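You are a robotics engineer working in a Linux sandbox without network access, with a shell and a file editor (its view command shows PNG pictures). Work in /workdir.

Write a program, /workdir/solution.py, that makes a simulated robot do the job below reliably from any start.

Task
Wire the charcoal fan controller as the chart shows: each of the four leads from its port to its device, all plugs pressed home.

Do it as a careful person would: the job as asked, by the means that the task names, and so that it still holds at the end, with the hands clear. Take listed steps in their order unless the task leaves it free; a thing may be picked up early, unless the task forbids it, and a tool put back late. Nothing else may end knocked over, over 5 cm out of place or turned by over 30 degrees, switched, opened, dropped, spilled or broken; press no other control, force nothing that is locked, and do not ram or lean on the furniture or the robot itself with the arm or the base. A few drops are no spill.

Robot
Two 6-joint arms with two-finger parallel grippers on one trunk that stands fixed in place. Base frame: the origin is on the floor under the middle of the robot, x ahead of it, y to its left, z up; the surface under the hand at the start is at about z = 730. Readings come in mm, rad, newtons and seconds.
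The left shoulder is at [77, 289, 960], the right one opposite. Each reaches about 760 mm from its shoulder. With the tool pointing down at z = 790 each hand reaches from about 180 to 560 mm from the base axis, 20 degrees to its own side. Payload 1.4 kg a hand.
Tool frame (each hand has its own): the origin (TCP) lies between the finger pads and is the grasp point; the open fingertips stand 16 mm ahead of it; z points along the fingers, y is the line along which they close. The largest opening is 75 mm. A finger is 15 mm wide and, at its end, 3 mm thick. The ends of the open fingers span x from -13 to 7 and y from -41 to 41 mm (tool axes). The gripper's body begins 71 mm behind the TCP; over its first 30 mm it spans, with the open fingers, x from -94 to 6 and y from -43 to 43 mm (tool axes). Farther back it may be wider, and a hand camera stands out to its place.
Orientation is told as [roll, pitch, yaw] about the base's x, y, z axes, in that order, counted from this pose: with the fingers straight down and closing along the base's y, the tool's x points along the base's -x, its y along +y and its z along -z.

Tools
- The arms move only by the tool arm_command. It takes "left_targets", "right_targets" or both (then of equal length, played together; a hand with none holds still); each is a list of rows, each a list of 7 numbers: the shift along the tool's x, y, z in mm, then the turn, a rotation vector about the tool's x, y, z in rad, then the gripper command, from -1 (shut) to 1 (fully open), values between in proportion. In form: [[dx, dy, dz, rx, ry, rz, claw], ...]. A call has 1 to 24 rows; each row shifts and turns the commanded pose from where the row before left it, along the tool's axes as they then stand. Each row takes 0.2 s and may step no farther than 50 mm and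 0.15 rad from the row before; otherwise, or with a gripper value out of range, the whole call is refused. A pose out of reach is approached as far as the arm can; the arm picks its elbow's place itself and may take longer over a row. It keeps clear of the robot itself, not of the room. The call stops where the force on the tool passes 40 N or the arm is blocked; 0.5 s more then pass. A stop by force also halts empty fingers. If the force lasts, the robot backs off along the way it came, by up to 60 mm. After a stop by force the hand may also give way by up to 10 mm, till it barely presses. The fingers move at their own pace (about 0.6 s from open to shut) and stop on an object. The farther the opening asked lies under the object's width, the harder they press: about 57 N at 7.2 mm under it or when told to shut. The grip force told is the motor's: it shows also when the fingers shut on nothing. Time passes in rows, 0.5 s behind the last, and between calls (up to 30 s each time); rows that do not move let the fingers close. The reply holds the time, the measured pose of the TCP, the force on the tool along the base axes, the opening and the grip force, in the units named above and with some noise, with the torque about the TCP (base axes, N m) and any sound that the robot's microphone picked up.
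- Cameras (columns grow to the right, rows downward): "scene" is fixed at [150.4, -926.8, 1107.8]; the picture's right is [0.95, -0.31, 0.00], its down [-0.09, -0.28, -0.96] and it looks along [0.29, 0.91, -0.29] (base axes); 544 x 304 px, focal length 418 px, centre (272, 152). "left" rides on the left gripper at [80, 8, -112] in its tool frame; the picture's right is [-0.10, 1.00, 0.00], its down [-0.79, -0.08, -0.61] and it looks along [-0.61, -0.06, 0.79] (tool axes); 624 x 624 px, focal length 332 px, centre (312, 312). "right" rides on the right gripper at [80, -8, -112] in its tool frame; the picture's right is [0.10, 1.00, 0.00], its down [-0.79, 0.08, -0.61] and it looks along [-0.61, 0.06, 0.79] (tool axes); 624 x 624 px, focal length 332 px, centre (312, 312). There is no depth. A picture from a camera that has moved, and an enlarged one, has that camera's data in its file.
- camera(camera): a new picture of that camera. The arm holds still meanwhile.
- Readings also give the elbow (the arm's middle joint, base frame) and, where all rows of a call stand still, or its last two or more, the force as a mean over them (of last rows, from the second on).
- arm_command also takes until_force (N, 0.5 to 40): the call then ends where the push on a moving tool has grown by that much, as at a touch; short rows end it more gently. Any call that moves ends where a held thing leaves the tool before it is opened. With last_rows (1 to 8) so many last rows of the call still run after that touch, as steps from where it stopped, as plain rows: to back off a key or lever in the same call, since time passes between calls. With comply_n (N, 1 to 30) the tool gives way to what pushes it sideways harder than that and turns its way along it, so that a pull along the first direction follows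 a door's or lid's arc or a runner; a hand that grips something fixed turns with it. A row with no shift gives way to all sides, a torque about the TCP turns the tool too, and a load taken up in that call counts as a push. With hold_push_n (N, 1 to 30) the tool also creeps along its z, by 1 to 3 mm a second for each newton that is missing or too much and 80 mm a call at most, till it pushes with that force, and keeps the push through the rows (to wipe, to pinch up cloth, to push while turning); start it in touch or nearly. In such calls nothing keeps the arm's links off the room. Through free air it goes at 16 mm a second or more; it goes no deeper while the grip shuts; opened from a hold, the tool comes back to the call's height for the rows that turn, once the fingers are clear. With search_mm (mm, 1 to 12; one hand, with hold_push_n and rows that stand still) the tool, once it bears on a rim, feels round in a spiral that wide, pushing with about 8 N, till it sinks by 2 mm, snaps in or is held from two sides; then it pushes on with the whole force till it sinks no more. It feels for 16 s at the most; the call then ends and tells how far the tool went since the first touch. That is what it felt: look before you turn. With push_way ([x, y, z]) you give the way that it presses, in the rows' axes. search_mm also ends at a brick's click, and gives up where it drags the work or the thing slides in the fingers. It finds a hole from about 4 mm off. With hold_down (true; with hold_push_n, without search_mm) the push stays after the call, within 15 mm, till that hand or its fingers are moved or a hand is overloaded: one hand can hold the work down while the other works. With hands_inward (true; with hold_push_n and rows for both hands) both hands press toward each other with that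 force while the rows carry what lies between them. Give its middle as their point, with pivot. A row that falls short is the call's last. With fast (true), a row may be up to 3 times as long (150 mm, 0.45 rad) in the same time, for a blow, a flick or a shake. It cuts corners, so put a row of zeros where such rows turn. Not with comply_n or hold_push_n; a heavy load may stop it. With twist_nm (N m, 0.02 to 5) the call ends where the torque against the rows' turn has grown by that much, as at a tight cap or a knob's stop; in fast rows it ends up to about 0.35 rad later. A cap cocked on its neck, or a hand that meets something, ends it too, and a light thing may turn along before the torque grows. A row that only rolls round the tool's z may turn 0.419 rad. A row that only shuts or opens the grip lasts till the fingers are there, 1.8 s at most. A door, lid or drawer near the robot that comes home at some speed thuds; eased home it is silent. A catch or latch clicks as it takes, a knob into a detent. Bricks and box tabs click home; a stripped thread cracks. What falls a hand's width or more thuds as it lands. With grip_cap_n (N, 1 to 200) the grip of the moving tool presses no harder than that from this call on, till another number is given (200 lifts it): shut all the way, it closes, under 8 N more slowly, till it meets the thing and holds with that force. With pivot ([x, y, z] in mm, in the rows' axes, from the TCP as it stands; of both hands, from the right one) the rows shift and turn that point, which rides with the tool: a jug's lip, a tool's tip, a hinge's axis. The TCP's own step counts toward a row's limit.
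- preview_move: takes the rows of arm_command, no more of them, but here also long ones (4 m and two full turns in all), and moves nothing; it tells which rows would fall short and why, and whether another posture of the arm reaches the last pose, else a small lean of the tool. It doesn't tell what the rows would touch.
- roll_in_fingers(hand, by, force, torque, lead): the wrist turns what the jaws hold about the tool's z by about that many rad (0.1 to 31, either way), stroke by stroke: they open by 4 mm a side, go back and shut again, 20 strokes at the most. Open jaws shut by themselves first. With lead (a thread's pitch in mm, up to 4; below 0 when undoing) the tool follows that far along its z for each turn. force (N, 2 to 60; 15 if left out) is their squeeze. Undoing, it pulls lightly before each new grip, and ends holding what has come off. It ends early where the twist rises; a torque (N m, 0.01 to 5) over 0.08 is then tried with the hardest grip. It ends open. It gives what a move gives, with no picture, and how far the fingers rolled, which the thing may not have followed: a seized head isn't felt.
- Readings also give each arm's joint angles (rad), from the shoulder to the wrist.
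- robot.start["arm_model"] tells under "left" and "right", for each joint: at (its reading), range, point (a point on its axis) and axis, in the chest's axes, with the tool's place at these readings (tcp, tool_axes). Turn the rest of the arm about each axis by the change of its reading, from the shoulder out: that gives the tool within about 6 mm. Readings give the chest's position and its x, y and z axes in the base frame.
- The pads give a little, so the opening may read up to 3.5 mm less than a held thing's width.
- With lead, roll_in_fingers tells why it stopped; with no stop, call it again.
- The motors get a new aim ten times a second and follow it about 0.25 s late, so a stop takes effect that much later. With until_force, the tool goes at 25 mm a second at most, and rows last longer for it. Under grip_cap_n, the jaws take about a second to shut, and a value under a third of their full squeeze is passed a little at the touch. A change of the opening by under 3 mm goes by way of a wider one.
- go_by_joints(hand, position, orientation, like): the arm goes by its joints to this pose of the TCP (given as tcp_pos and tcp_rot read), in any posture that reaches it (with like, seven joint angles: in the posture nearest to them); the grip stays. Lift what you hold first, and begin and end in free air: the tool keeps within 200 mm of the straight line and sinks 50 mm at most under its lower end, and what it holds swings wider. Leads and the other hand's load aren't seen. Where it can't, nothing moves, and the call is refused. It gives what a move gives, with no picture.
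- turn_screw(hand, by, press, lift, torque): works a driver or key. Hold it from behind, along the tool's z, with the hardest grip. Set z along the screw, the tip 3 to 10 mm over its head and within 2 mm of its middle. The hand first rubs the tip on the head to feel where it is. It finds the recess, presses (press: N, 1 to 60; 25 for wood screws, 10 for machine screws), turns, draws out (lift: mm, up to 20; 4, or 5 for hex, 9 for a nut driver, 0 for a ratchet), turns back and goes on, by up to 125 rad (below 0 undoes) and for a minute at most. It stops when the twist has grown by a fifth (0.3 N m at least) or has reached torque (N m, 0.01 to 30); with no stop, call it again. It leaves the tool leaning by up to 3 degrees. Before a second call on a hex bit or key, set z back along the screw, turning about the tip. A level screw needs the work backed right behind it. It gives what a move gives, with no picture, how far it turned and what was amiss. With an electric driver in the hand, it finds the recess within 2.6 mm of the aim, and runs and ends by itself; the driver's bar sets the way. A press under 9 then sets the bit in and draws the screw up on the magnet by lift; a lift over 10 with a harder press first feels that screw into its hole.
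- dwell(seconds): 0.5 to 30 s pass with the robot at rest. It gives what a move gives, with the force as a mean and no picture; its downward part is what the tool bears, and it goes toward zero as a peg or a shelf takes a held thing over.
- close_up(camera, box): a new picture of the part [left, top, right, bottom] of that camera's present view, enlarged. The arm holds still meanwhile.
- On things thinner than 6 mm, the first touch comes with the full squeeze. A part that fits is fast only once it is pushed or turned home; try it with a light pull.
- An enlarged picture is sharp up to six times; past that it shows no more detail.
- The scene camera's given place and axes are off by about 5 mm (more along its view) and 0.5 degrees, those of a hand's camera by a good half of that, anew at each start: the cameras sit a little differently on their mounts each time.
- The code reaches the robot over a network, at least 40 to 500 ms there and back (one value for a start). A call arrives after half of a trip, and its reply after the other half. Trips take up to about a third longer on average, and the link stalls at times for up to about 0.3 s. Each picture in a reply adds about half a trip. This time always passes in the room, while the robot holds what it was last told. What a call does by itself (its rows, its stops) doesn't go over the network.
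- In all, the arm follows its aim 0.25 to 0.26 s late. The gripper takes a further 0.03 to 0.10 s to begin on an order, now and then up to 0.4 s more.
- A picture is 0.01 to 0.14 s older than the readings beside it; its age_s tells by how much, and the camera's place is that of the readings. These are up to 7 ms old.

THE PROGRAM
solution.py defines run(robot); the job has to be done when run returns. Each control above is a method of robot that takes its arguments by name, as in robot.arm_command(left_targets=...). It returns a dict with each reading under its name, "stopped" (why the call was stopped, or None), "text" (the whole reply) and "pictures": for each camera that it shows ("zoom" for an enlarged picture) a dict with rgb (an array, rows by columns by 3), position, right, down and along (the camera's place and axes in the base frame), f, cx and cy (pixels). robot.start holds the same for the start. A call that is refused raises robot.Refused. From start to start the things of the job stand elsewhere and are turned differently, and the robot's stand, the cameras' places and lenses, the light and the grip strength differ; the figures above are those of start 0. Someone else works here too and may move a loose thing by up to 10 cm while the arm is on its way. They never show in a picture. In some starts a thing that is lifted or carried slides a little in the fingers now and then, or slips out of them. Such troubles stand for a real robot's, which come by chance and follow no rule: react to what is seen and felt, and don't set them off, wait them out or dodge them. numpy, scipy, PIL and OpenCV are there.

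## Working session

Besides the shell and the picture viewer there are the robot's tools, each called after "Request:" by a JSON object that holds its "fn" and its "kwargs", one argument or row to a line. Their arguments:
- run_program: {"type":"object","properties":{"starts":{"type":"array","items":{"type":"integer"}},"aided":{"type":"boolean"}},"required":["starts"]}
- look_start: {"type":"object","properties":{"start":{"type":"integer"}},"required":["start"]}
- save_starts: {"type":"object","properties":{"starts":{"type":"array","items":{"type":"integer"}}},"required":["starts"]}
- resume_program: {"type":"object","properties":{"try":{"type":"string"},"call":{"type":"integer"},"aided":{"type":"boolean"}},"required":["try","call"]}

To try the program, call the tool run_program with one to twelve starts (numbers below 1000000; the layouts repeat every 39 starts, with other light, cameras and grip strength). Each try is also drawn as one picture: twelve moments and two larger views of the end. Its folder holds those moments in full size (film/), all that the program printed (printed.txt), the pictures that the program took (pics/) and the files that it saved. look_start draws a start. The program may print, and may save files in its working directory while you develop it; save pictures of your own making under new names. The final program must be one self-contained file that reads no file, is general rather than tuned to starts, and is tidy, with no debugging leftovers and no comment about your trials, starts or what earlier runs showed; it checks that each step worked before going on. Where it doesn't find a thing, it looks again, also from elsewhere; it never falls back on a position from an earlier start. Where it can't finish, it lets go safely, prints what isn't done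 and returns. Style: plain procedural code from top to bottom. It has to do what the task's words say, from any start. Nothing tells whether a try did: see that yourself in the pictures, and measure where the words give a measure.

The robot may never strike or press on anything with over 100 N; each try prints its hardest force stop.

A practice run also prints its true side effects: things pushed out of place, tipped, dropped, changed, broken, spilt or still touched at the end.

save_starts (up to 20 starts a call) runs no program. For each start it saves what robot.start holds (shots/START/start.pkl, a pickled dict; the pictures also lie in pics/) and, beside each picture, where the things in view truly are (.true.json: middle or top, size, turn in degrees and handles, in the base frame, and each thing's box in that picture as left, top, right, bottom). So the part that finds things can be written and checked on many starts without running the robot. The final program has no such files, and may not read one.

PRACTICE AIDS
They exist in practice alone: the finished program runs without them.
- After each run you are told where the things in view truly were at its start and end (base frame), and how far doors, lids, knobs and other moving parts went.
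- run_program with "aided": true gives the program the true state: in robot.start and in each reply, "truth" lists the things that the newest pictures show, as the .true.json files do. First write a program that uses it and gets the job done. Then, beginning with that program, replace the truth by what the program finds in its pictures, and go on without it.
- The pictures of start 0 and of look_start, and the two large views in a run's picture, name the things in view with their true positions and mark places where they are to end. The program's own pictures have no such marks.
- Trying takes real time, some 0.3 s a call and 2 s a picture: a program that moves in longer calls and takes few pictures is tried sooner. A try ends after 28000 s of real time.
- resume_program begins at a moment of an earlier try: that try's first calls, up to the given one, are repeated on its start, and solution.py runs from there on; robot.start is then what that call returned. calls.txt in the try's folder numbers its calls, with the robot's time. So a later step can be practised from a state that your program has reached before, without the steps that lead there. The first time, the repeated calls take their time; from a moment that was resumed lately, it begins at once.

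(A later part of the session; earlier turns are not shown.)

```bash
cd /workdir; wc -l src/*.py; cat src/a_head.py src/b_kin.py src/c_pic.py
```

```text
   51 src/a_head.py
  252 src/b_kin.py
   88 src/c_pic.py
  172 src/d_ring.py
  279 src/e_plug.py
   50 src/f_bench.py
  279 src/g_pick.py
  281 src/h_plug.py
   98 src/i_job.py
 1550 total
"""Wire the charcoal fan controller: every lead joins the port and the device of its own colour.

The arms first calibrate themselves on the coloured rings round the sockets. Each plug is then
picked up by its rear end, swivelled between the fingers against the controller's side so that its
pin can point down, guided into its socket by the hand camera and pressed home.
Lengths are in mm; poses are 4 x 4 matrices in the base frame.
"""
import itertools
from types import SimpleNamespace

import cv2
import numpy as np
from scipy.optimize import least_squares
from scipy.spatial.transform import Rotation

COLOURS = ("red", "black", "yellow", "blue")
JOINTS = [0, 1, 3, 4, 5, 6]
UP = np.array([0.0, 0.0, 1.0])
TOOL_DOWN = np.diag([-1.0, 1.0, -1.0])
TABLE_Z, TRAVEL_HEIGHT = 730.0, 150.0
TIME_ALLOWED = 3600.0       # seconds, after which no further plug is begun

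# The parts. Boxes are (near, far, right, left), counted from the row of ports or from the device's socket.
CONTROLLER_BOX, CONTROLLER_HEIGHT = (-27, 83, -83, 83), 36.0
DEVICE_BOXES = dict(red=[(-20, 46, -20, 20)], yellow=[(-20, 46, -20, 20)], black=[(-28, 112, -44, 42)],
                    blue=[(-18, 20, -22, 22), (12, 140, -52, 48)])
NEEDLE_BOXES = dict(red=[(46, 146, -4, 4)], yellow=[(46, 106, -4, 4)], black=[], blue=[])
SOCKET_Z = TABLE_Z + CONTROLLER_HEIGHT
RING_RADII = (6.4, 10.55)
PLUG_RADIUS, BODY_LENGTH, BOOT_LENGTH, CABLE_RADIUS, LEAD_LENGTH = 6.27, 26.5, 9.5, 1.8, 530.0
PIN_LENGTH = dict(red=14.0, yellow=14.0, black=10.0, blue=10.0)

# The arms and hands.
MODEL_DOUBT = np.array([[8, 10, 12, 60, 60, 60],                    # joint offsets (mrad)
                        [2.5, 2.5, 2.5, 4, 4, 4],                   # camera mount (mm, mrad)
                        [30, 30, 30, 2, 2, 0.1]])                   # arm base (mm, mrad)
FRICTION_LAG = np.array([4.5, 13.0, 8.0, 6.0, 7.0, 7.0]) / 1000     # rad by which a joint trails its command
STIFFNESS = np.array([80, 80, 80, 10, 10, 10]) * 1000.0             # N mm per rad of each joint
PLATFORM_FRONT, PLATFORM_TOP = 170.0, 856.0                         # with the distance that the arms keep from it
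FINGERTIP = np.array([6.5, 0.0, 16.0])                              # the corner that meets the table
FINGER_HULLS = (                                                    # x, distance from the pad, z
    np.array([[5.5, 0, 15.7], [5.5, 3.3, 15.7], [-6.5, 0, 16.5], [7, 7.5, -5], [-20, 0, -2], [7, 0, -5]]),
    np.array([[7, 7.5, -5], [-20, 0, -2], [7, 0, -5], [7, 22, -46], [7, 25, -64], [7, 0, -64], [-75, 0, -60]]))


class Trouble(Exception):
    """A step did not work and has to be begun again."""


class OutOfReach(Trouble):
    """The robot cut a move short, to keep within its joints' range and clear of itself."""


# ---------------------------------------------------------------- geometry

def unit(vector):
    return vector / np.linalg.norm(vector, axis=-1, keepdims=True)


def level(angle):
    """The level unit vector with this bearing in degrees."""
    return np.stack([np.cos(np.radians(angle)), np.sin(np.radians(angle)), 0.0 * angle], -1)


def bearing(vector):
    return np.degrees(np.arctan2(vector[1], vector[0]))


def wrap(angle):
    return (angle + 180) % 360 - 180


def turn(rotvec):
    return Rotation.from_rotvec(rotvec).as_matrix()


def frame(rotation, position):
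    pose = np.zeros(np.shape(position)[:-1] + (4, 4))
    pose[..., :3, :3], pose[..., :3, 3], pose[..., 3, 3] = rotation, position, 1
    return pose


def apply(pose, points):
    return np.asarray(points, float) @ pose[:3, :3].T + pose[:3, 3]


def shifted(pose, step):
    return frame(pose[:3, :3], pose[:3, 3] + step)


def difference(pose, origin):
    """Shift and rotation vector that lead from origin to pose, in base axes."""
    rotation = pose[..., :3, :3] @ np.swapaxes(origin[..., :3, :3], -1, -2)
    return np.concatenate([pose[..., :3, 3] - origin[..., :3, 3], Rotation.from_matrix(rotation).as_rotvec()], -1)


def tool_pose(place, yaw, tilt, roll=0.0, point=(0, 0, 0)):
    """The pose that has the tool's `point` at `place`; a positive tilt swings the fingers away from the camera."""
    rotation = Rotation.from_euler("ZYX", [yaw, -tilt, roll], degrees=True).as_matrix() @ TOOL_DOWN
    return frame(rotation, np.asarray(place, float) - rotation @ np.asarray(point, float))


# ---------------------------------------------------------------- arms

def make_arm(robot, name):
    model, start = robot.start["arm_model"][name], robot.start
    chest = frame(np.array(start["chest axes"]).T, start["chest position"])
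    home = chest @ frame(Rotation.from_matrix(np.array(model["tool_axes"]).T).as_matrix(), model["tcp"])
    arm = SimpleNamespace(
        robot=robot, name=name, side=1 if name == "left" else -1, home=home,
        at=np.array(model["at"])[JOINTS], limits=np.array(model["range"])[JOINTS],
        point=apply(chest, np.array(model["point"])[JOINTS]),
        axis=unit(np.array(model["axis"])[JOINTS] @ chest[:3, :3].T),
        base=np.eye(4), offset=np.zeros(6), bias=np.zeros(6), whites=[],
        opening=start[name + "_opening"], claw=1.0, reply=start, heard="", held=None)
    arm.q, arm.aim = arm.at.copy(), home
    arm.told_mount = np.linalg.inv(home) @ told_camera(start["pictures"][name])
    arm.mount, arm.f = arm.told_mount, start["pictures"][name]["f"]
    return arm


def forward(arm, q):
    pose = arm.home
    for k in range(5, -1, -1):
        rotation = turn(np.multiply.outer(q[..., k] - arm.at[k], arm.axis[k]))
        pose = frame(rotation, arm.point[k] - rotation @ arm.point[k]) @ pose
    return pose


def jacobian(arm, q):
    return difference(forward(arm, q + 1e-5 * np.eye(6)), forward(arm, q)).T / 1e-5


def inverse(arm, pose):
    """Joint angles for a pose, or None if it is out of reach."""
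    q = arm.at.copy()
    for _ in range(25):
        step = np.linalg.solve(jacobian(arm, q), difference(pose, forward(arm, q)))
        q += step * min(1.0, 0.5 / (np.abs(step).max() + 1e-12))
        q[2] = max(q[2], 0.3)
        if np.abs(step).max() < 1e-6:
            return q
    return None


def calibrated(arm, q):
    """Where the tool truly is at these joint readings."""
    return arm.base @ forward(arm, q + arm.offset)


def motor_angles(arm, pose):
    """The joint readings at which the tool is truly at this pose."""
    q = inverse(arm, np.linalg.inv(arm.base) @ pose)
    if q is None:
        raise Trouble("a pose is out of reach")
    return q - arm.offset


def hand_points(opening):
    """Points that fill the fingers and the space between them, the gripper's body and the camera."""
    points = [[x, y, z] for x in np.linspace(-94, 6, 7) for y in np.linspace(-43, 43, 7) for z in (-71, -101)]
    points += [[x, y, z] for x, z in ((97, -99), (111, -117), (77, -143), (63, -125), (80, -112))
               for y in (-30, -10, 10, 30)]
    for z in np.r_[16.5:-20:-5, -25:-65:-8]:
        far = np.interp(z, [-62, -3, 16.5], [-76, -20, -6.5])
        half = opening / 2 + np.interp(z, [-62, -46, -3, 16.5], [25, 22, 7.5, 3.3])
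        points += [[x, y, z] for x in np.linspace(far, 7, 5) for y in np.linspace(-half, half, 7)]
    return np.array(points)


def clear_of_robot(arm, aim):
    """Whether this aim of the motors keeps the hand off the robot's platform and the arms' bases."""
    x, y, z = apply(aim, hand_points(30)).T
    from_base = np.hypot(x - arm.point[0, 0], np.abs(y) - abs(arm.point[0, 1]))
    return not (((x < PLATFORM_FRONT) & (z < PLATFORM_TOP)) | ((from_base < 85) & (z < arm.point[1, 2] + 70))).any()


def reachable(arm, pose, margin=0.05):
    try:
        q = motor_angles(arm, pose)
    except Trouble:
        return False
    return bool(q[2] > 0.45 + 2 * margin and (q > arm.limits[:, 0] + margin).all()
                and (q < arm.limits[:, 1] - margin).all() and clear_of_robot(arm, forward(arm, q)))


def within_reach(arm, pose, most=90):
    """The pose, shifted toward the shoulder or away from it as little as is needed to reach it, or None."""
    inward = unit((arm.point[0] - pose[:3, 3]) * [1, 1, 0])
    poses = (shifted(pose, inward * step) for step in sorted(range(most, -most - 1, -15), key=abs))
    return next((pose for pose in poses if reachable(arm, pose)), None)


def where(arm):
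    return calibrated(arm, arm.q)


def take_reply(arm, reply):
    rotation = Rotation.from_euler("xyz", reply[arm.name + "_tcp_rot"]).as_matrix() @ TOOL_DOWN
    q = inverse(arm, frame(rotation, reply[arm.name + "_tcp_pos"]))
    arm.q = np.array(reply[arm.name + "_joint angles"])[JOINTS] if q is None else q
    arm.opening, arm.reply = reply[arm.name + "_opening"], reply
    arm.heard += str(reply.get("heard") or "")


def run_rows(arm, aims, step, **options):
    """Run the motors' aim through these poses, until the robot stops or shortens a row."""
    rows, poses = [], [arm.aim]
    for aim in aims:
        gap = difference(aim, poses[-1])
        count = max(1, int(np.ceil(max(np.linalg.norm(gap[:3]) / step, np.linalg.norm(gap[3:]) / 0.13))))
        for _ in range(count):
            axes = poses[-1][:3, :3]
            rows.append([*(gap[:3] @ axes / count).tolist(), *(gap[3:] @ axes / count).tolist(), arm.claw])
            poses.append(frame(turn(gap[3:] / count) @ axes, poses[-1][:3, 3] + gap[:3] / count))
    for first in range(0, len(rows), 24):
        take_reply(arm, arm.robot.arm_command(**{arm.name + "_targets": rows[first:first + 24]}, **options))
        arm.aim = forward(arm, arm.q) if arm.reply["stopped"] else poses[min(first + 24, len(rows))]
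        if arm.reply["stopped"] or "out of reach" in arm.reply["text"]:
            note("!!", (arm.reply["stopped"] or arm.reply["text"].split("as far as the arm can")[1])[:100], where(arm)[:3, 3])
            return False
    return True


def send(arm, aims, step=40.0, **options):
    """Run the motors' aim through these poses. After a shortened row it is unknown, and is read anew in free air."""
    if run_rows(arm, aims, step, **options):
        return
    if arm.reply["stopped"]:
        raise Trouble(arm.reply["stopped"])
    run_rows(arm, [shifted(forward(arm, arm.q), UP * 40)], 20)
    arm.aim = forward(arm, arm.q + arm.bias)
    raise OutOfReach("a move was out of reach")


def aim_for(arm, pose, force=(0, 0, 0), point=(0, 0, 0), lead=0.0):
    """The motors' aim that holds the tool at this pose while its `point` pushes with this force."""
    q = motor_angles(arm, pose)
    wrench = np.r_[force, np.cross(pose[:3, :3] @ point, force)]
    return forward(arm, q + arm.bias + lead + jacobian(arm, q).T @ wrench / STIFFNESS)


def move(arm, *poses, step=40.0):
    """Go through calibrated poses along straight lines."""
    send(arm, [aim_for(arm, pose) for pose in poses], step)


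def step_to(arm, pose, step=15.0, force=(0, 0, 0), point=(0, 0, 0)):
    """A short move that allows for the joints' friction. Returns what the moved joints still lack."""
    goal = motor_angles(arm, pose)
    gap = goal - arm.q
    send(arm, [aim_for(arm, pose, force, point, FRICTION_LAG * np.clip(gap / 0.002, -1, 1))], step)
    return (np.abs(gap) > 0.002) * (goal - arm.q)


def settle(arm, pose, tolerance=1.0, point=(0, 0, 0), tries=4):
    """Bring the tool's `point` to its place at this pose, in free air."""
    for _ in range(tries):
        arm.bias = arm.bias + 0.6 * step_to(arm, pose)
        if np.linalg.norm(apply(where(arm), point) - apply(pose, point)) < tolerance:
            break


def claw_for(opening):
    return float(np.clip(opening / 37.5 - 1, -1, 1))


def set_grip(arm, opening, force=200):
    arm.claw = claw_for(opening)
    send(arm, [arm.aim], grip_cap_n=force)


def let_go(arm, opening=24):
    """Open the fingers a little and draw them back from what they held."""
    set_grip(arm, opening)
    here = where(arm)
    away = (within_reach(arm, shifted(here, UP * up - here[:3, 2] * back)) for up, back in ((0, 35), (60, 60)))
    move(arm, *[pose for pose in away if pose is not None], step=15)


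def way_to(arm, pose):
    """Poses that lead there at a height that clears the equipment, with each joint going straight to its end."""
    ends = [within_reach(arm, shifted(end, UP * max(0, TABLE_Z + TRAVEL_HEIGHT - end[2, 3]))) for end in (where(arm), pose)]
    ends = [end for end in ends if end is not None]
    if len(ends) == 2:
        first, last = (motor_angles(arm, end) for end in ends)
        count = int(np.abs(last - first).max() / 0.7) + 2
        between = calibrated(arm, np.linspace(first, last, count)[1:-1]) if count > 2 else []
        lowest = min(end[2, 3] for end in ends)
        ends[1:1] = [shifted(mid, UP * max(0, lowest - mid[2, 3])) for mid in between]
    return ends + [pose]


def travel(arm, pose, step=40.0):
    """Go to a pose over the equipment, and rest there until the soft arm has stopped swinging."""
    try:
        move(arm, *way_to(arm, pose), pose, pose, pose, step=step)
    except OutOfReach:
        move(arm, *way_to(arm, pose), pose, pose, pose, step=step)


def park(arm):
    travel(arm, tool_pose([290, arm.side * 400, 990], 0, 0))


# ---------------------------------------------------------------- pictures

def told_camera(picture):
    axes = Rotation.from_matrix(np.array([picture["right"], picture["down"], picture["along"]]).T)
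    return frame(axes.as_matrix(), picture["position"])


def shoot(arm, box=None):
    """A picture of the hand camera, or of a part of its view, with the calibrated poses of camera and tool."""
    if box is None:
        picture = arm.robot.camera(camera=arm.name)["pictures"][arm.name]
    else:
        picture = arm.robot.close_up(camera=arm.name, box=[int(edge) for edge in box])["pictures"]["zoom"]
    q = inverse(arm, told_camera(picture) @ np.linalg.inv(arm.told_mount))
    view = SimpleNamespace(arm=arm, q=arm.q if q is None else q, opening=arm.opening, f=picture["f"],
                           rgb=picture["rgb"].astype(np.float32),
                           centre=np.array([picture["cx"], picture["cy"]]) - 0.5)
    place_view(view)
    return view


def place_view(view):
    view.tool = calibrated(view.arm, view.q)
    view.camera = view.tool @ view.arm.mount


def project(view, points):
    local = (np.asarray(points, float) - view.camera[:3, 3]) @ view.camera[:3, :3]
    return view.centre + view.f * local[..., :2] / np.maximum(local[..., 2:], 1.0)


def rays(view, pixels):
    flat = (np.asarray(pixels, float) - view.centre) / view.f
    return unit(np.concatenate([flat, np.ones_like(flat[..., :1])], -1) @ view.camera[:3, :3].T)


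def at_height(view, pixels, height):
    ray = rays(view, pixels)
    return view.camera[:3, 3] + ray * (height - view.camera[2, 3]) / ray[..., 2:]


def sample(view, image, points, border=cv2.BORDER_CONSTANT):
    """The image's values at a two-dimensional array of points in space; by default zero outside the picture."""
    pixels = project(view, points).astype(np.float32)
    return cv2.remap(image, pixels[..., 0], pixels[..., 1], cv2.INTER_LINEAR, borderMode=border)


def clear_of_hand(view, margin=1.5):
    """1 where the picture shows the room, 0 where it shows the hand itself."""
    mask = np.ones(view.rgb.shape[:2], np.float32)
    hulls = [hull * [1, sign, 1] + [0, sign * view.opening / 2, 0] for hull in FINGER_HULLS for sign in (1, -1)]
    hulls.append(np.array([[x, y, z] for x in (8, -90) for y in (-150, 150) for z in (-58, -100)]))
    for hull in hulls:
        outline = cv2.convexHull(project(view, apply(view.tool, hull)).astype(np.float32))
        cv2.fillConvexPoly(mask, np.round(outline).astype(np.int32), 0)
    size = 2 * int(round(margin * view.f / 140)) + 1
    return cv2.erode(mask, np.ones((size, size), np.uint8))


def grid(low, high, height, pitch=1.0):
    x, y = np.meshgrid(np.arange(low[0], high[0], pitch), np.arange(low[1], high[1], pitch), indexing="ij")
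    return np.stack([x, y, np.full_like(x, height)], -1)


def view_pose(target, yaw, tilt, roll, distance):
    """A pose from which the hand camera has the target in the part of its view that the fingers leave free."""
    return tool_pose(target, yaw, tilt, roll, point=np.array([80, 0, -112]) + distance * np.array([-0.33, 0, 0.94]))


def shoot_at(arm, places, span):
    """An enlarged picture round one or more places, at least `span` pixels of the whole view wide."""
    camera = SimpleNamespace(camera=where(arm) @ arm.mount, f=arm.f, centre=np.array([312, 312]))
    pixels = project(camera, np.reshape(places, (-1, 3)))
    span = int(np.clip(np.ptp(pixels, axis=0).max() + 50, span, 300))
    corner = np.clip((pixels.min(0) + pixels.max(0) - span) / 2, 0, 624 - span)
    return shoot(arm, [*corner, *(corner + span)])


def look_at(arm, target, distance, yaw, tilts=(-10, 0, 10, 20, 30)):
    """Bring the hand camera to look at a place, with the first tilt that is in reach. Returns whether it could."""
    for tilt in tilts:
        pose = within_reach(arm, view_pose(target, yaw, tilt, 0, distance), 90 if tilt == tilts[-1] else 15)
        if pose is not None and pose[0, 3] > 230:
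            travel(arm, pose)
            return True
    return False
```

```bash
cd /workdir; cat src/e_plug.py; cat dev/t40.py; cat dev/t39.py
```

```text
# ---------------------------------------------------------------- seeing plugs and cables

def colour_map(view, colour, on_wood=True):
    """How much each pixel looks like a lead of this colour, from 0 to 1."""
    wide = view.f < 600
    rgb = (cv2.GaussianBlur(view.rgb, (0, 0), 0.6 if wide else 1.2) + 2) / np.median(view.arm.whites, 0)
    red, green, blue = np.moveaxis(rgb / rgb.sum(-1, keepdims=True), -1, 0)
    if colour == "red":
        likeness = np.minimum(0.33 - green, red - 0.40) / 0.13
    elif colour == "yellow":
        likeness = np.minimum((green - blue - 0.13) / 0.15, (green - 0.34) / 0.04)
    elif colour == "blue":
        likeness = (blue - red) / 0.25
    elif wide:      # thin black things blur into the table, so they are judged against what is round them
        ground = cv2.medianBlur(view.rgb.astype(np.uint8), 45) / np.median(view.arm.whites, 0)
        darker = 1 - rgb / (ground + 0.02)
        likeness = np.minimum.reduce([(darker[..., 0] - 0.14) / 0.42, (darker[..., 2] + 0.04) / 0.15,
                                      (green - 0.28) / 0.03])
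    else:
        likeness = np.minimum((0.58 - rgb[..., 0]) / 0.28, (0.15 - np.abs(red - blue)) / 0.09)
    if colour == "black" and on_wood:       # the sheen on a black plug is grey, which wood is not
        likeness = np.maximum(likeness, np.minimum.reduce([(0.82 - rgb[..., 0]) / 0.2, (0.115 - np.abs(red - blue)) / 0.06,
                                                           (green - 0.29) / 0.03]))
    return np.clip(likeness, 0, 1).astype(np.float32)


def outline(eye, rear, axis):
    """Points on the silhouettes of plugs, and the outward normals there. `rear` is the middle of the body's back."""
    rear, axis = rear[..., None, :], axis[..., None, :]
    sight = unit(rear + axis * BODY_LENGTH / 2 - eye)
    across = unit(np.cross(axis, sight))
    onward = np.cross(sight, across)
    facing = (axis * sight).sum(-1, keepdims=True)
    rim = np.cross(across, axis) * np.sign((np.cross(across, axis) * onward).sum(-1, keepdims=True))
    points, normals = [], []
    for sign in (1, -1):
        for stations, radii in ((np.linspace(2.5, BODY_LENGTH - 1, 12), np.full(12, PLUG_RADIUS)),
                                (np.linspace(-8.5, -4.5, 4), np.linspace(2.9, 3.4, 4))):
            points.append(rear + axis * stations[:, None] + sign * across * radii[:, None])
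            normals.append(sign * across + 0 * points[-1])
        for station, radius, way, angles in ((BODY_LENGTH, PLUG_RADIUS - 0.1, 1, np.radians([20, 32, 44, 55, 65, 80])),
                                             (0.0, 5.3, -1, np.radians([22, 35])),
                                             (-BOOT_LENGTH, 2.75, -1, np.radians([30, 38]))):
            cos, sin = np.cos(angles)[:, None], np.sin(angles)[:, None]
            points.append(rear + axis * station + radius * (sign * across * cos + way * rim * sin))
            normals.append(unit(sign * across * cos * np.abs(facing) + way * onward * sin))
    return np.concatenate(points, -2), np.concatenate(normals, -2)


def outline_scores(view, likeness, clear, rears, axes, reach):
    """For each proposed plug, how well its silhouette parts the colour from the rest, up to 1."""
    scores = []
    for first in range(0, len(rears), 8000):
        points, normals = outline(view.camera[:3, 3], rears[first:first + 8000], axes[first:first + 8000])
        inner, outer = points - normals * reach, points + normals * reach
        weight = sample(view, clear, inner) * sample(view, clear, outer)
        step = sample(view, likeness, inner) - sample(view, likeness, outer)
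        scores.append((step * weight).sum(1) / np.maximum(weight.sum(1), 0.7 * weight.shape[1]))
    return np.concatenate(scores)


def resting_height(pitch):
    """How high the middle of a plug's rear is when the plug rests on its nose at this pitch in radians."""
    return PLUG_RADIUS * np.cos(pitch) + BODY_LENGTH * np.maximum(np.sin(pitch), 0) + 12 * np.maximum(pitch - 0.33, 0)


def find_plugs(view, colour, table, centre, reach, pitches=(0,)):
    """Plugs of a colour that rest on the table within reach of a place, the best first, each as score, rear and axis."""
    likeness, clear = colour_map(view, colour), clear_of_hand(view)
    points = grid(centre[:2] - reach, centre[:2] + reach, table + PLUG_RADIUS, 1.5)
    own = cv2.morphologyEx((sample(view, likeness * clear, points) > 0.5).astype(np.uint8), cv2.MORPH_CLOSE, disc(3))
    depth = 1.5 * cv2.distanceTransform(own, cv2.DIST_L2, 5)
    widest = cv2.dilate(depth, np.ones((5, 5), np.uint8))
    middles = points[(depth > 4.4) & (depth > widest - 1.6) & (cv2.dilate(depth, np.ones((13, 13), np.uint8)) < 13)]
    if not len(middles):
        return []
    index, heading, pitch = np.array(list(itertools.product(range(len(middles)), range(0, 360, 8), pitches))).T
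    heading, pitch = np.radians(heading), np.radians(pitch)
    axes = np.c_[np.cos(heading) * np.cos(pitch), np.sin(heading) * np.cos(pitch), -np.sin(pitch)]
    heights = table + resting_height(pitch) + axes[:, 2] * BODY_LENGTH / 2
    rears = at_height(view, project(view, middles[index]), heights[:, None]) - axes * BODY_LENGTH / 2
    scores, plugs = outline_scores(view, likeness, clear, rears, axes, 1.9) - 0.05 * pitch, []
    while scores.max() > 0.35:
        best = scores.argmax()
        plugs.append(SimpleNamespace(colour=colour, score=scores[best], rear=rears[best], axis=axes[best]))
        scores[(np.linalg.norm(middles - middles[index[best]], axis=1) < 11)[index]] = 0
    return plugs


def fit_plug(view, likeness, clear, plug, doubts):
    """Fit a plug's silhouette to the edges in a close view. `doubts` maps rear and axis to weighted prior errors."""
    eye, rear, axis = view.camera[:3, 3], plug.rear, plug.axis
    sideways = np.linalg.svd(axis[None])[2][1:]
    rgb = cv2.GaussianBlur(view.rgb, (0, 0), 1.0)

    def placed(x):
        return plug.rear + x[:3], unit(plug.axis + x[3:5] @ sideways / 20)

    x = np.zeros(6)     # shift, turn, and how much wider than it is the plug appears
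    for reach in (2.2, 1.2, 0.6):
        points, normals = outline(eye, rear, axis)
        steps = np.arange(-reach - 0.5, reach + 0.5, 0.05)
        line = points[:, None] + normals[:, None] * steps[:, None]
        like = sample(view, likeness, line)
        slope = np.linalg.norm(np.gradient(cv2.blur(sample(view, rgb, line), (3, 1)), axis=1), axis=-1)[:, 10:-10]
        drop = np.clip(like[:, :-20] - like[:, 20:], 0, 1) * sample(view, clear, line)[:, 20:]
        peak, each = (slope * drop).argmax(1), np.arange(len(points))
        near = np.abs(np.arange(slope.shape[1]) - peak[:, None]) <= 4
        shift = (near * slope ** 3 * steps[10:-10]).sum(1) / ((near * slope ** 3).sum(1) + 1e-9)
        edges, found = unit(points + normals * shift[:, None] - eye), drop[each, peak] > 0.35

        def gaps(x):
            model = outline(eye, *placed(x))[0] - eye
            return (((edges * np.linalg.norm(model, axis=1, keepdims=True) - model) * normals).sum(1) - x[5]) * found

        def misfit(x):
            miss = gaps(x) / (0.15 * reach)
            return np.r_[miss / np.sqrt(1 + (miss / 2.5) ** 2), x[5] / 0.06, doubts(*placed(x))]

        x = least_squares(misfit, x, diff_step=None, x_scale=1.0, max_nfev=30).x
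        rear, axis = placed(x)
    visible = sample(view, clear, (points + normals * 0.5)[None])[0] > 0.5
    score = (found & (np.abs(gaps(x)) < 0.35)).sum() / max(visible.sum(), 0.5 * len(points))
    return SimpleNamespace(colour=plug.colour, rear=rear, axis=axis, score=score)


def sight_lying(view, plug, table):
    """The plug that rests near this one, measured in a close view, or None.
    Its cable may prop it up; `foot` is where its rear would be if it lay flat."""
    likeness, clear, found, least = colour_map(view, plug.colour), clear_of_hand(view), None, 0.55
    for pitches, play in (((0,), 0.02), ((8, 16, 26, 38), 0.3)):
        seen = [other for other in find_plugs(view, plug.colour, table, plug.rear, 45, pitches) if other.score > 0.45]
        if seen:
            best = max(seen, key=lambda other: other.score - np.linalg.norm(other.rear - plug.rear) / 80)
            fitted = fit_plug(view, likeness, clear, best, lambda rear, axis: [
                (rear[2] - table - resting_height(-np.arcsin(axis[2]))) / 0.8, axis[2] / play])
            fitted.foot = fitted.rear - UP * any(pitches) * max(0, fitted.rear[2] - table - PLUG_RADIUS)
            if fitted.score > least:
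                found, least = fitted, fitted.score + 0.08
        if least > 0.98:
            break
    return found


def clear_of_others(view, colour):
    """1 where the picture shows neither the hand nor a lead of another bright colour, which may hide a plug's edge."""
    others = np.max([colour_map(view, other) for other in COLOURS if other not in (colour, "black")], 0)
    return clear_of_hand(view, 0.0) * cv2.erode((others < 0.7).astype(np.float32), disc(9))


def sight_held(view, held, spread, slip=4.0):
    """The plug between the fingers, in the tool's frame, or None.
    It is sought within `spread` degrees of `held`, from which it may have slipped by about `slip` mm."""
    likeness, clear = colour_map(view, held.colour, False), clear_of_others(view, held.colour)
    tries = np.array(list(itertools.product(np.arange(-6, 6.1, 1.5), (-1, 0, 1), (-3, 0, 3),
                                            np.radians(np.arange(-spread, spread + 1, 3)))))
    rears = apply(view.tool, held.rear + tries[:, :3])
    axes = turn(tries[:, 3:] * [0, 1, 0]) @ held.axis @ view.tool[:3, :3].T
    scores = outline_scores(view, likeness, clear, rears, axes, 1.0)
    best = (scores - 0.002 * (tries[:, :3] ** 2).sum(1)).argmax()
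    to_tool = np.linalg.inv(view.tool)

    def doubts(rear, axis):
        return np.r_[(apply(to_tool, rear) - held.rear) / [slip, 0.7, slip],
                     (axis @ view.tool[:3, :3] - held.axis) / [spread / 200, 0.03, spread / 200]]

    plug = fit_plug(view, likeness, clear, SimpleNamespace(colour=held.colour, rear=rears[best], axis=axes[best]), doubts)
    plug.rear, plug.axis = apply(to_tool, plug.rear), plug.axis @ view.tool[:3, :3]
    return plug if plug.score > 0.55 else None


def sight_collar(view, colour, socket):
    """The socket's middle, found by the near half of its ring while a plug may stand in it; or None."""
    own = colour_map(view, colour, False) * clear_of_hand(view)
    centres = grid(socket[:2] - 9, socket[:2] + 9, socket[2], 0.25).reshape(-1, 1, 3)
    spokes = level(bearing(view.camera[:3, 3] - socket) + np.arange(-110, 111, 10))
    scores = sum(sign * sample(view, own, centres + radius * spokes).mean(1)
                 for sign, radii in ((1, (8.0, 9.4, 10.2)), (-1, (10.9, 11.7, 13.0))) for radius in radii) / 3
    note("    collar", round(float(scores.max()), 2), centres[scores.argmax(), 0] - socket)
    return centres[scores.argmax(), 0] if scores.max() > 0.5 else None


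def sight_gap(view, colour, socket):
    """How far a plug stands off its socket at the most, judged by how much shows between it and the ring's near side."""
    centre, toward = sight_collar(view, colour, socket), view.camera[:3, 3] - socket
    slant, way = np.linalg.norm(toward[:2]) / toward[2], level(bearing(toward))
    if centre is None or slant < 0.5:
        return np.inf
    along, aside = np.meshgrid(np.arange(-3, 7.5, 0.1), np.linspace(-2.4, 2.4, 5))
    points = centre + along[..., None] * way + aside[..., None] * np.cross(UP, way)
    shown = sample(view, colour_map(view, colour, False) * clear_of_hand(view), points) < 0.4
    return np.median(0.1 * shown.sum(1)) / slant


def middle_of(plug):
    return plug.rear + plug.axis * BODY_LENGTH / 2


def tip_of(plug):
    return plug.rear + plug.axis * (BODY_LENGTH + PIN_LENGTH[plug.colour])


def lean_of(held):
    return np.degrees(np.arctan2(held.axis[0], held.axis[2]))


def bare_table(view):
    """1 where the picture shows nothing but the table's wood."""
    rgb = (cv2.GaussianBlur(view.rgb, (0, 0), 0.7 if view.f < 600 else 1.5) + 2) / np.median(view.arm.whites, 0)
    seen = clear_of_hand(view)
    light, tint = rgb.sum(-1), rgb / rgb.sum(-1, keepdims=True)
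    warm = (seen > 0) & (np.abs(tint[..., 0] - tint[..., 2] - 0.17) < 0.08)
    if not warm.any():
        return 0 * seen
    return seen * (np.linalg.norm(tint - np.median(tint[warm], 0), axis=-1) < 0.06) * (light > 0.4 * np.median(light[warm]))


def disc(diameter):
    return cv2.getStructuringElement(cv2.MORPH_ELLIPSE, (diameter, diameter))


def finger_room(view, plug):
    """How far from the plug's axis the nearest other thing lies at the place where the fingers are to close."""
    along, aside = np.meshgrid(np.arange(-8, 14, 0.75), np.arange(-60, 60, 0.75))
    way = level(bearing(plug.axis))
    points = plug.rear - 2 * UP + along[..., None] * way + aside[..., None] * np.cross(UP, way)
    taken = (sample(view, clear_of_hand(view) - bare_table(view), points) > 0.5).astype(np.uint8)
    return np.abs(aside[(cv2.morphologyEx(taken, cv2.MORPH_OPEN, disc(3)) > 0) & (np.abs(aside) > 10)]).min(initial=60)


def map_lead(view, colour, table, centre):
    """A plan of the table round `centre`: its points, the distance to anything on it, and where this colour's lead lies free."""
    points = grid(centre[:2] - 330, centre[:2] + 330, table + CABLE_RADIUS, 1.5)
    own = (sample(view, colour_map(view, colour) * clear_of_hand(view), points) > 0.4).astype(np.uint8)
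    lead = own & (1 - cv2.dilate(cv2.morphologyEx(own, cv2.MORPH_OPEN, disc(15)), disc(9)))
    taken = (sample(view, bare_table(view), points) < 0.5).astype(np.uint8)
    room, from_others = (1.5 * cv2.distanceTransform(1 - cv2.morphologyEx(mask, cv2.MORPH_OPEN, np.ones((2, 2))), cv2.DIST_L2, 5)
                         for mask in (taken | lead, taken & (1 - cv2.dilate(lead, disc(5)))))
    return SimpleNamespace(points=points, room=room, lead=points[(lead > 0) & (from_others > 10)])


def trace_cable(view, colour, start, heading, anchors):
    """Follow a cable from a point, through crossings and behind what hides it, but not to its seated end.
    Returns its points, 4 mm apart."""
    likeness = np.minimum(2 * colour_map(view, colour), 1) * clear_of_hand(view)
    for anchor in anchors:
        cv2.circle(likeness, project(view, anchor + UP * 40).astype(int).tolist(), 22, -1.0, -1)
    bends = np.array([-22, -13, -7, -3, 0, 3, 7, 13, 22])
    paths, headings, scores, best = start[None, None], np.array([heading]), np.zeros(1), (0, start[None])
    for weight in 0.95 ** np.arange(70):
        parents = np.repeat(np.arange(len(paths)), len(bends))
        headings = (headings[:, None] + bends).ravel()
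        ends = paths[parents, -1] + 4 * level(headings)
        on, left, right = sample(view, likeness, ends + np.multiply.outer([0, 7, -7], level(headings + 90)), cv2.BORDER_REPLICATE)
        gains = on - 0.3 * np.minimum(left, right).clip(0) - 0.25 - np.tile(bends / 22, len(paths)) ** 2
        scores = scores[parents] + weight * gains
        order = np.argsort(-scores)
        cells = np.round(np.c_[ends[:, :2] / 2, headings / 8])[order]
        kept = order[np.sort(np.unique(cells, axis=0, return_index=True)[1])[:600]]
        paths = np.concatenate([paths[parents[kept]], ends[kept, None]], 1)
        headings, scores = headings[kept], scores[kept]
        if scores[0] > best[0]:
            best = scores[0], paths[0]
    return best[1]


def pinch_quality(view, colour, places, ways, radius):
    """For each place, how surely one strand of this colour runs along the way there with bare table on both sides.
    Up to 0.5 there is room for the fingertips alone, at 1 for open fingers."""
    def mean_over(image, offsets):
        along, aside = (steps.reshape(-1, 1) for steps in np.meshgrid(np.linspace(-8, 8, 7), np.outer([1, -1], offsets)))
        return sample(view, image, places[:, None] + ways[:, None] * along + np.cross(UP, ways)[:, None] * aside).mean(1)

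    own, bare = colour_map(view, colour) * clear_of_hand(view), bare_table(view)
    single = mean_over(own, [0, 0.6 * radius]) * (1 - mean_over(own, [radius + 1.8])) ** 2
    near, far = (mean_over(bare, radius + np.array(offsets)) ** 3 for offsets in ((3.5, 5, 6.5), (9, 11.5, 14)))
    return single * near * (1 + far) / 2
from rep import *
import sol,re,glob
log=[]; sol.note=lambda *a: log.append(a)
for run in sorted(glob.glob('/workdir/runs/024_*')):
    arms,bench,cal,views=pickle.load(open(run+'/views.pkl','rb')); V={v.i:v for v in views}; out=[]
    for l in open(run+'/notes.txt'):
        if ' ring ' in l:
            key=tuple(re.findall(r"'(\w+)'",l)[:2]); v=V[int(l.split()[0])]; v.rgb=v.rgb.astype(np.float32); s=bench.sockets[key]
            t=v.camera[:3,3]-s; g=sight_gap(v,key[0],s)
            if np.linalg.norm(t[:2])/t[2]>0.5: out.append('%d%s%s:%.2f/%.1f'%(v.i,key[0][:3],key[1][0],log[-1][1],g))
    print(run[-2:],*out)
from rep import *
import sys
ims=[];labs=[]
for a in sys.argv[3:]:
    run,ids=a.split(':'); P=dict(pics(run))
    for i in map(int,ids.split(',')):
        k=min(P,key=lambda k:abs(k-i)); ims.append(P[k]); labs.append('%s %d'%(run[9:],k))
sheet(ims,int(sys.argv[1]),int(sys.argv[2]),labels=labs)
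```

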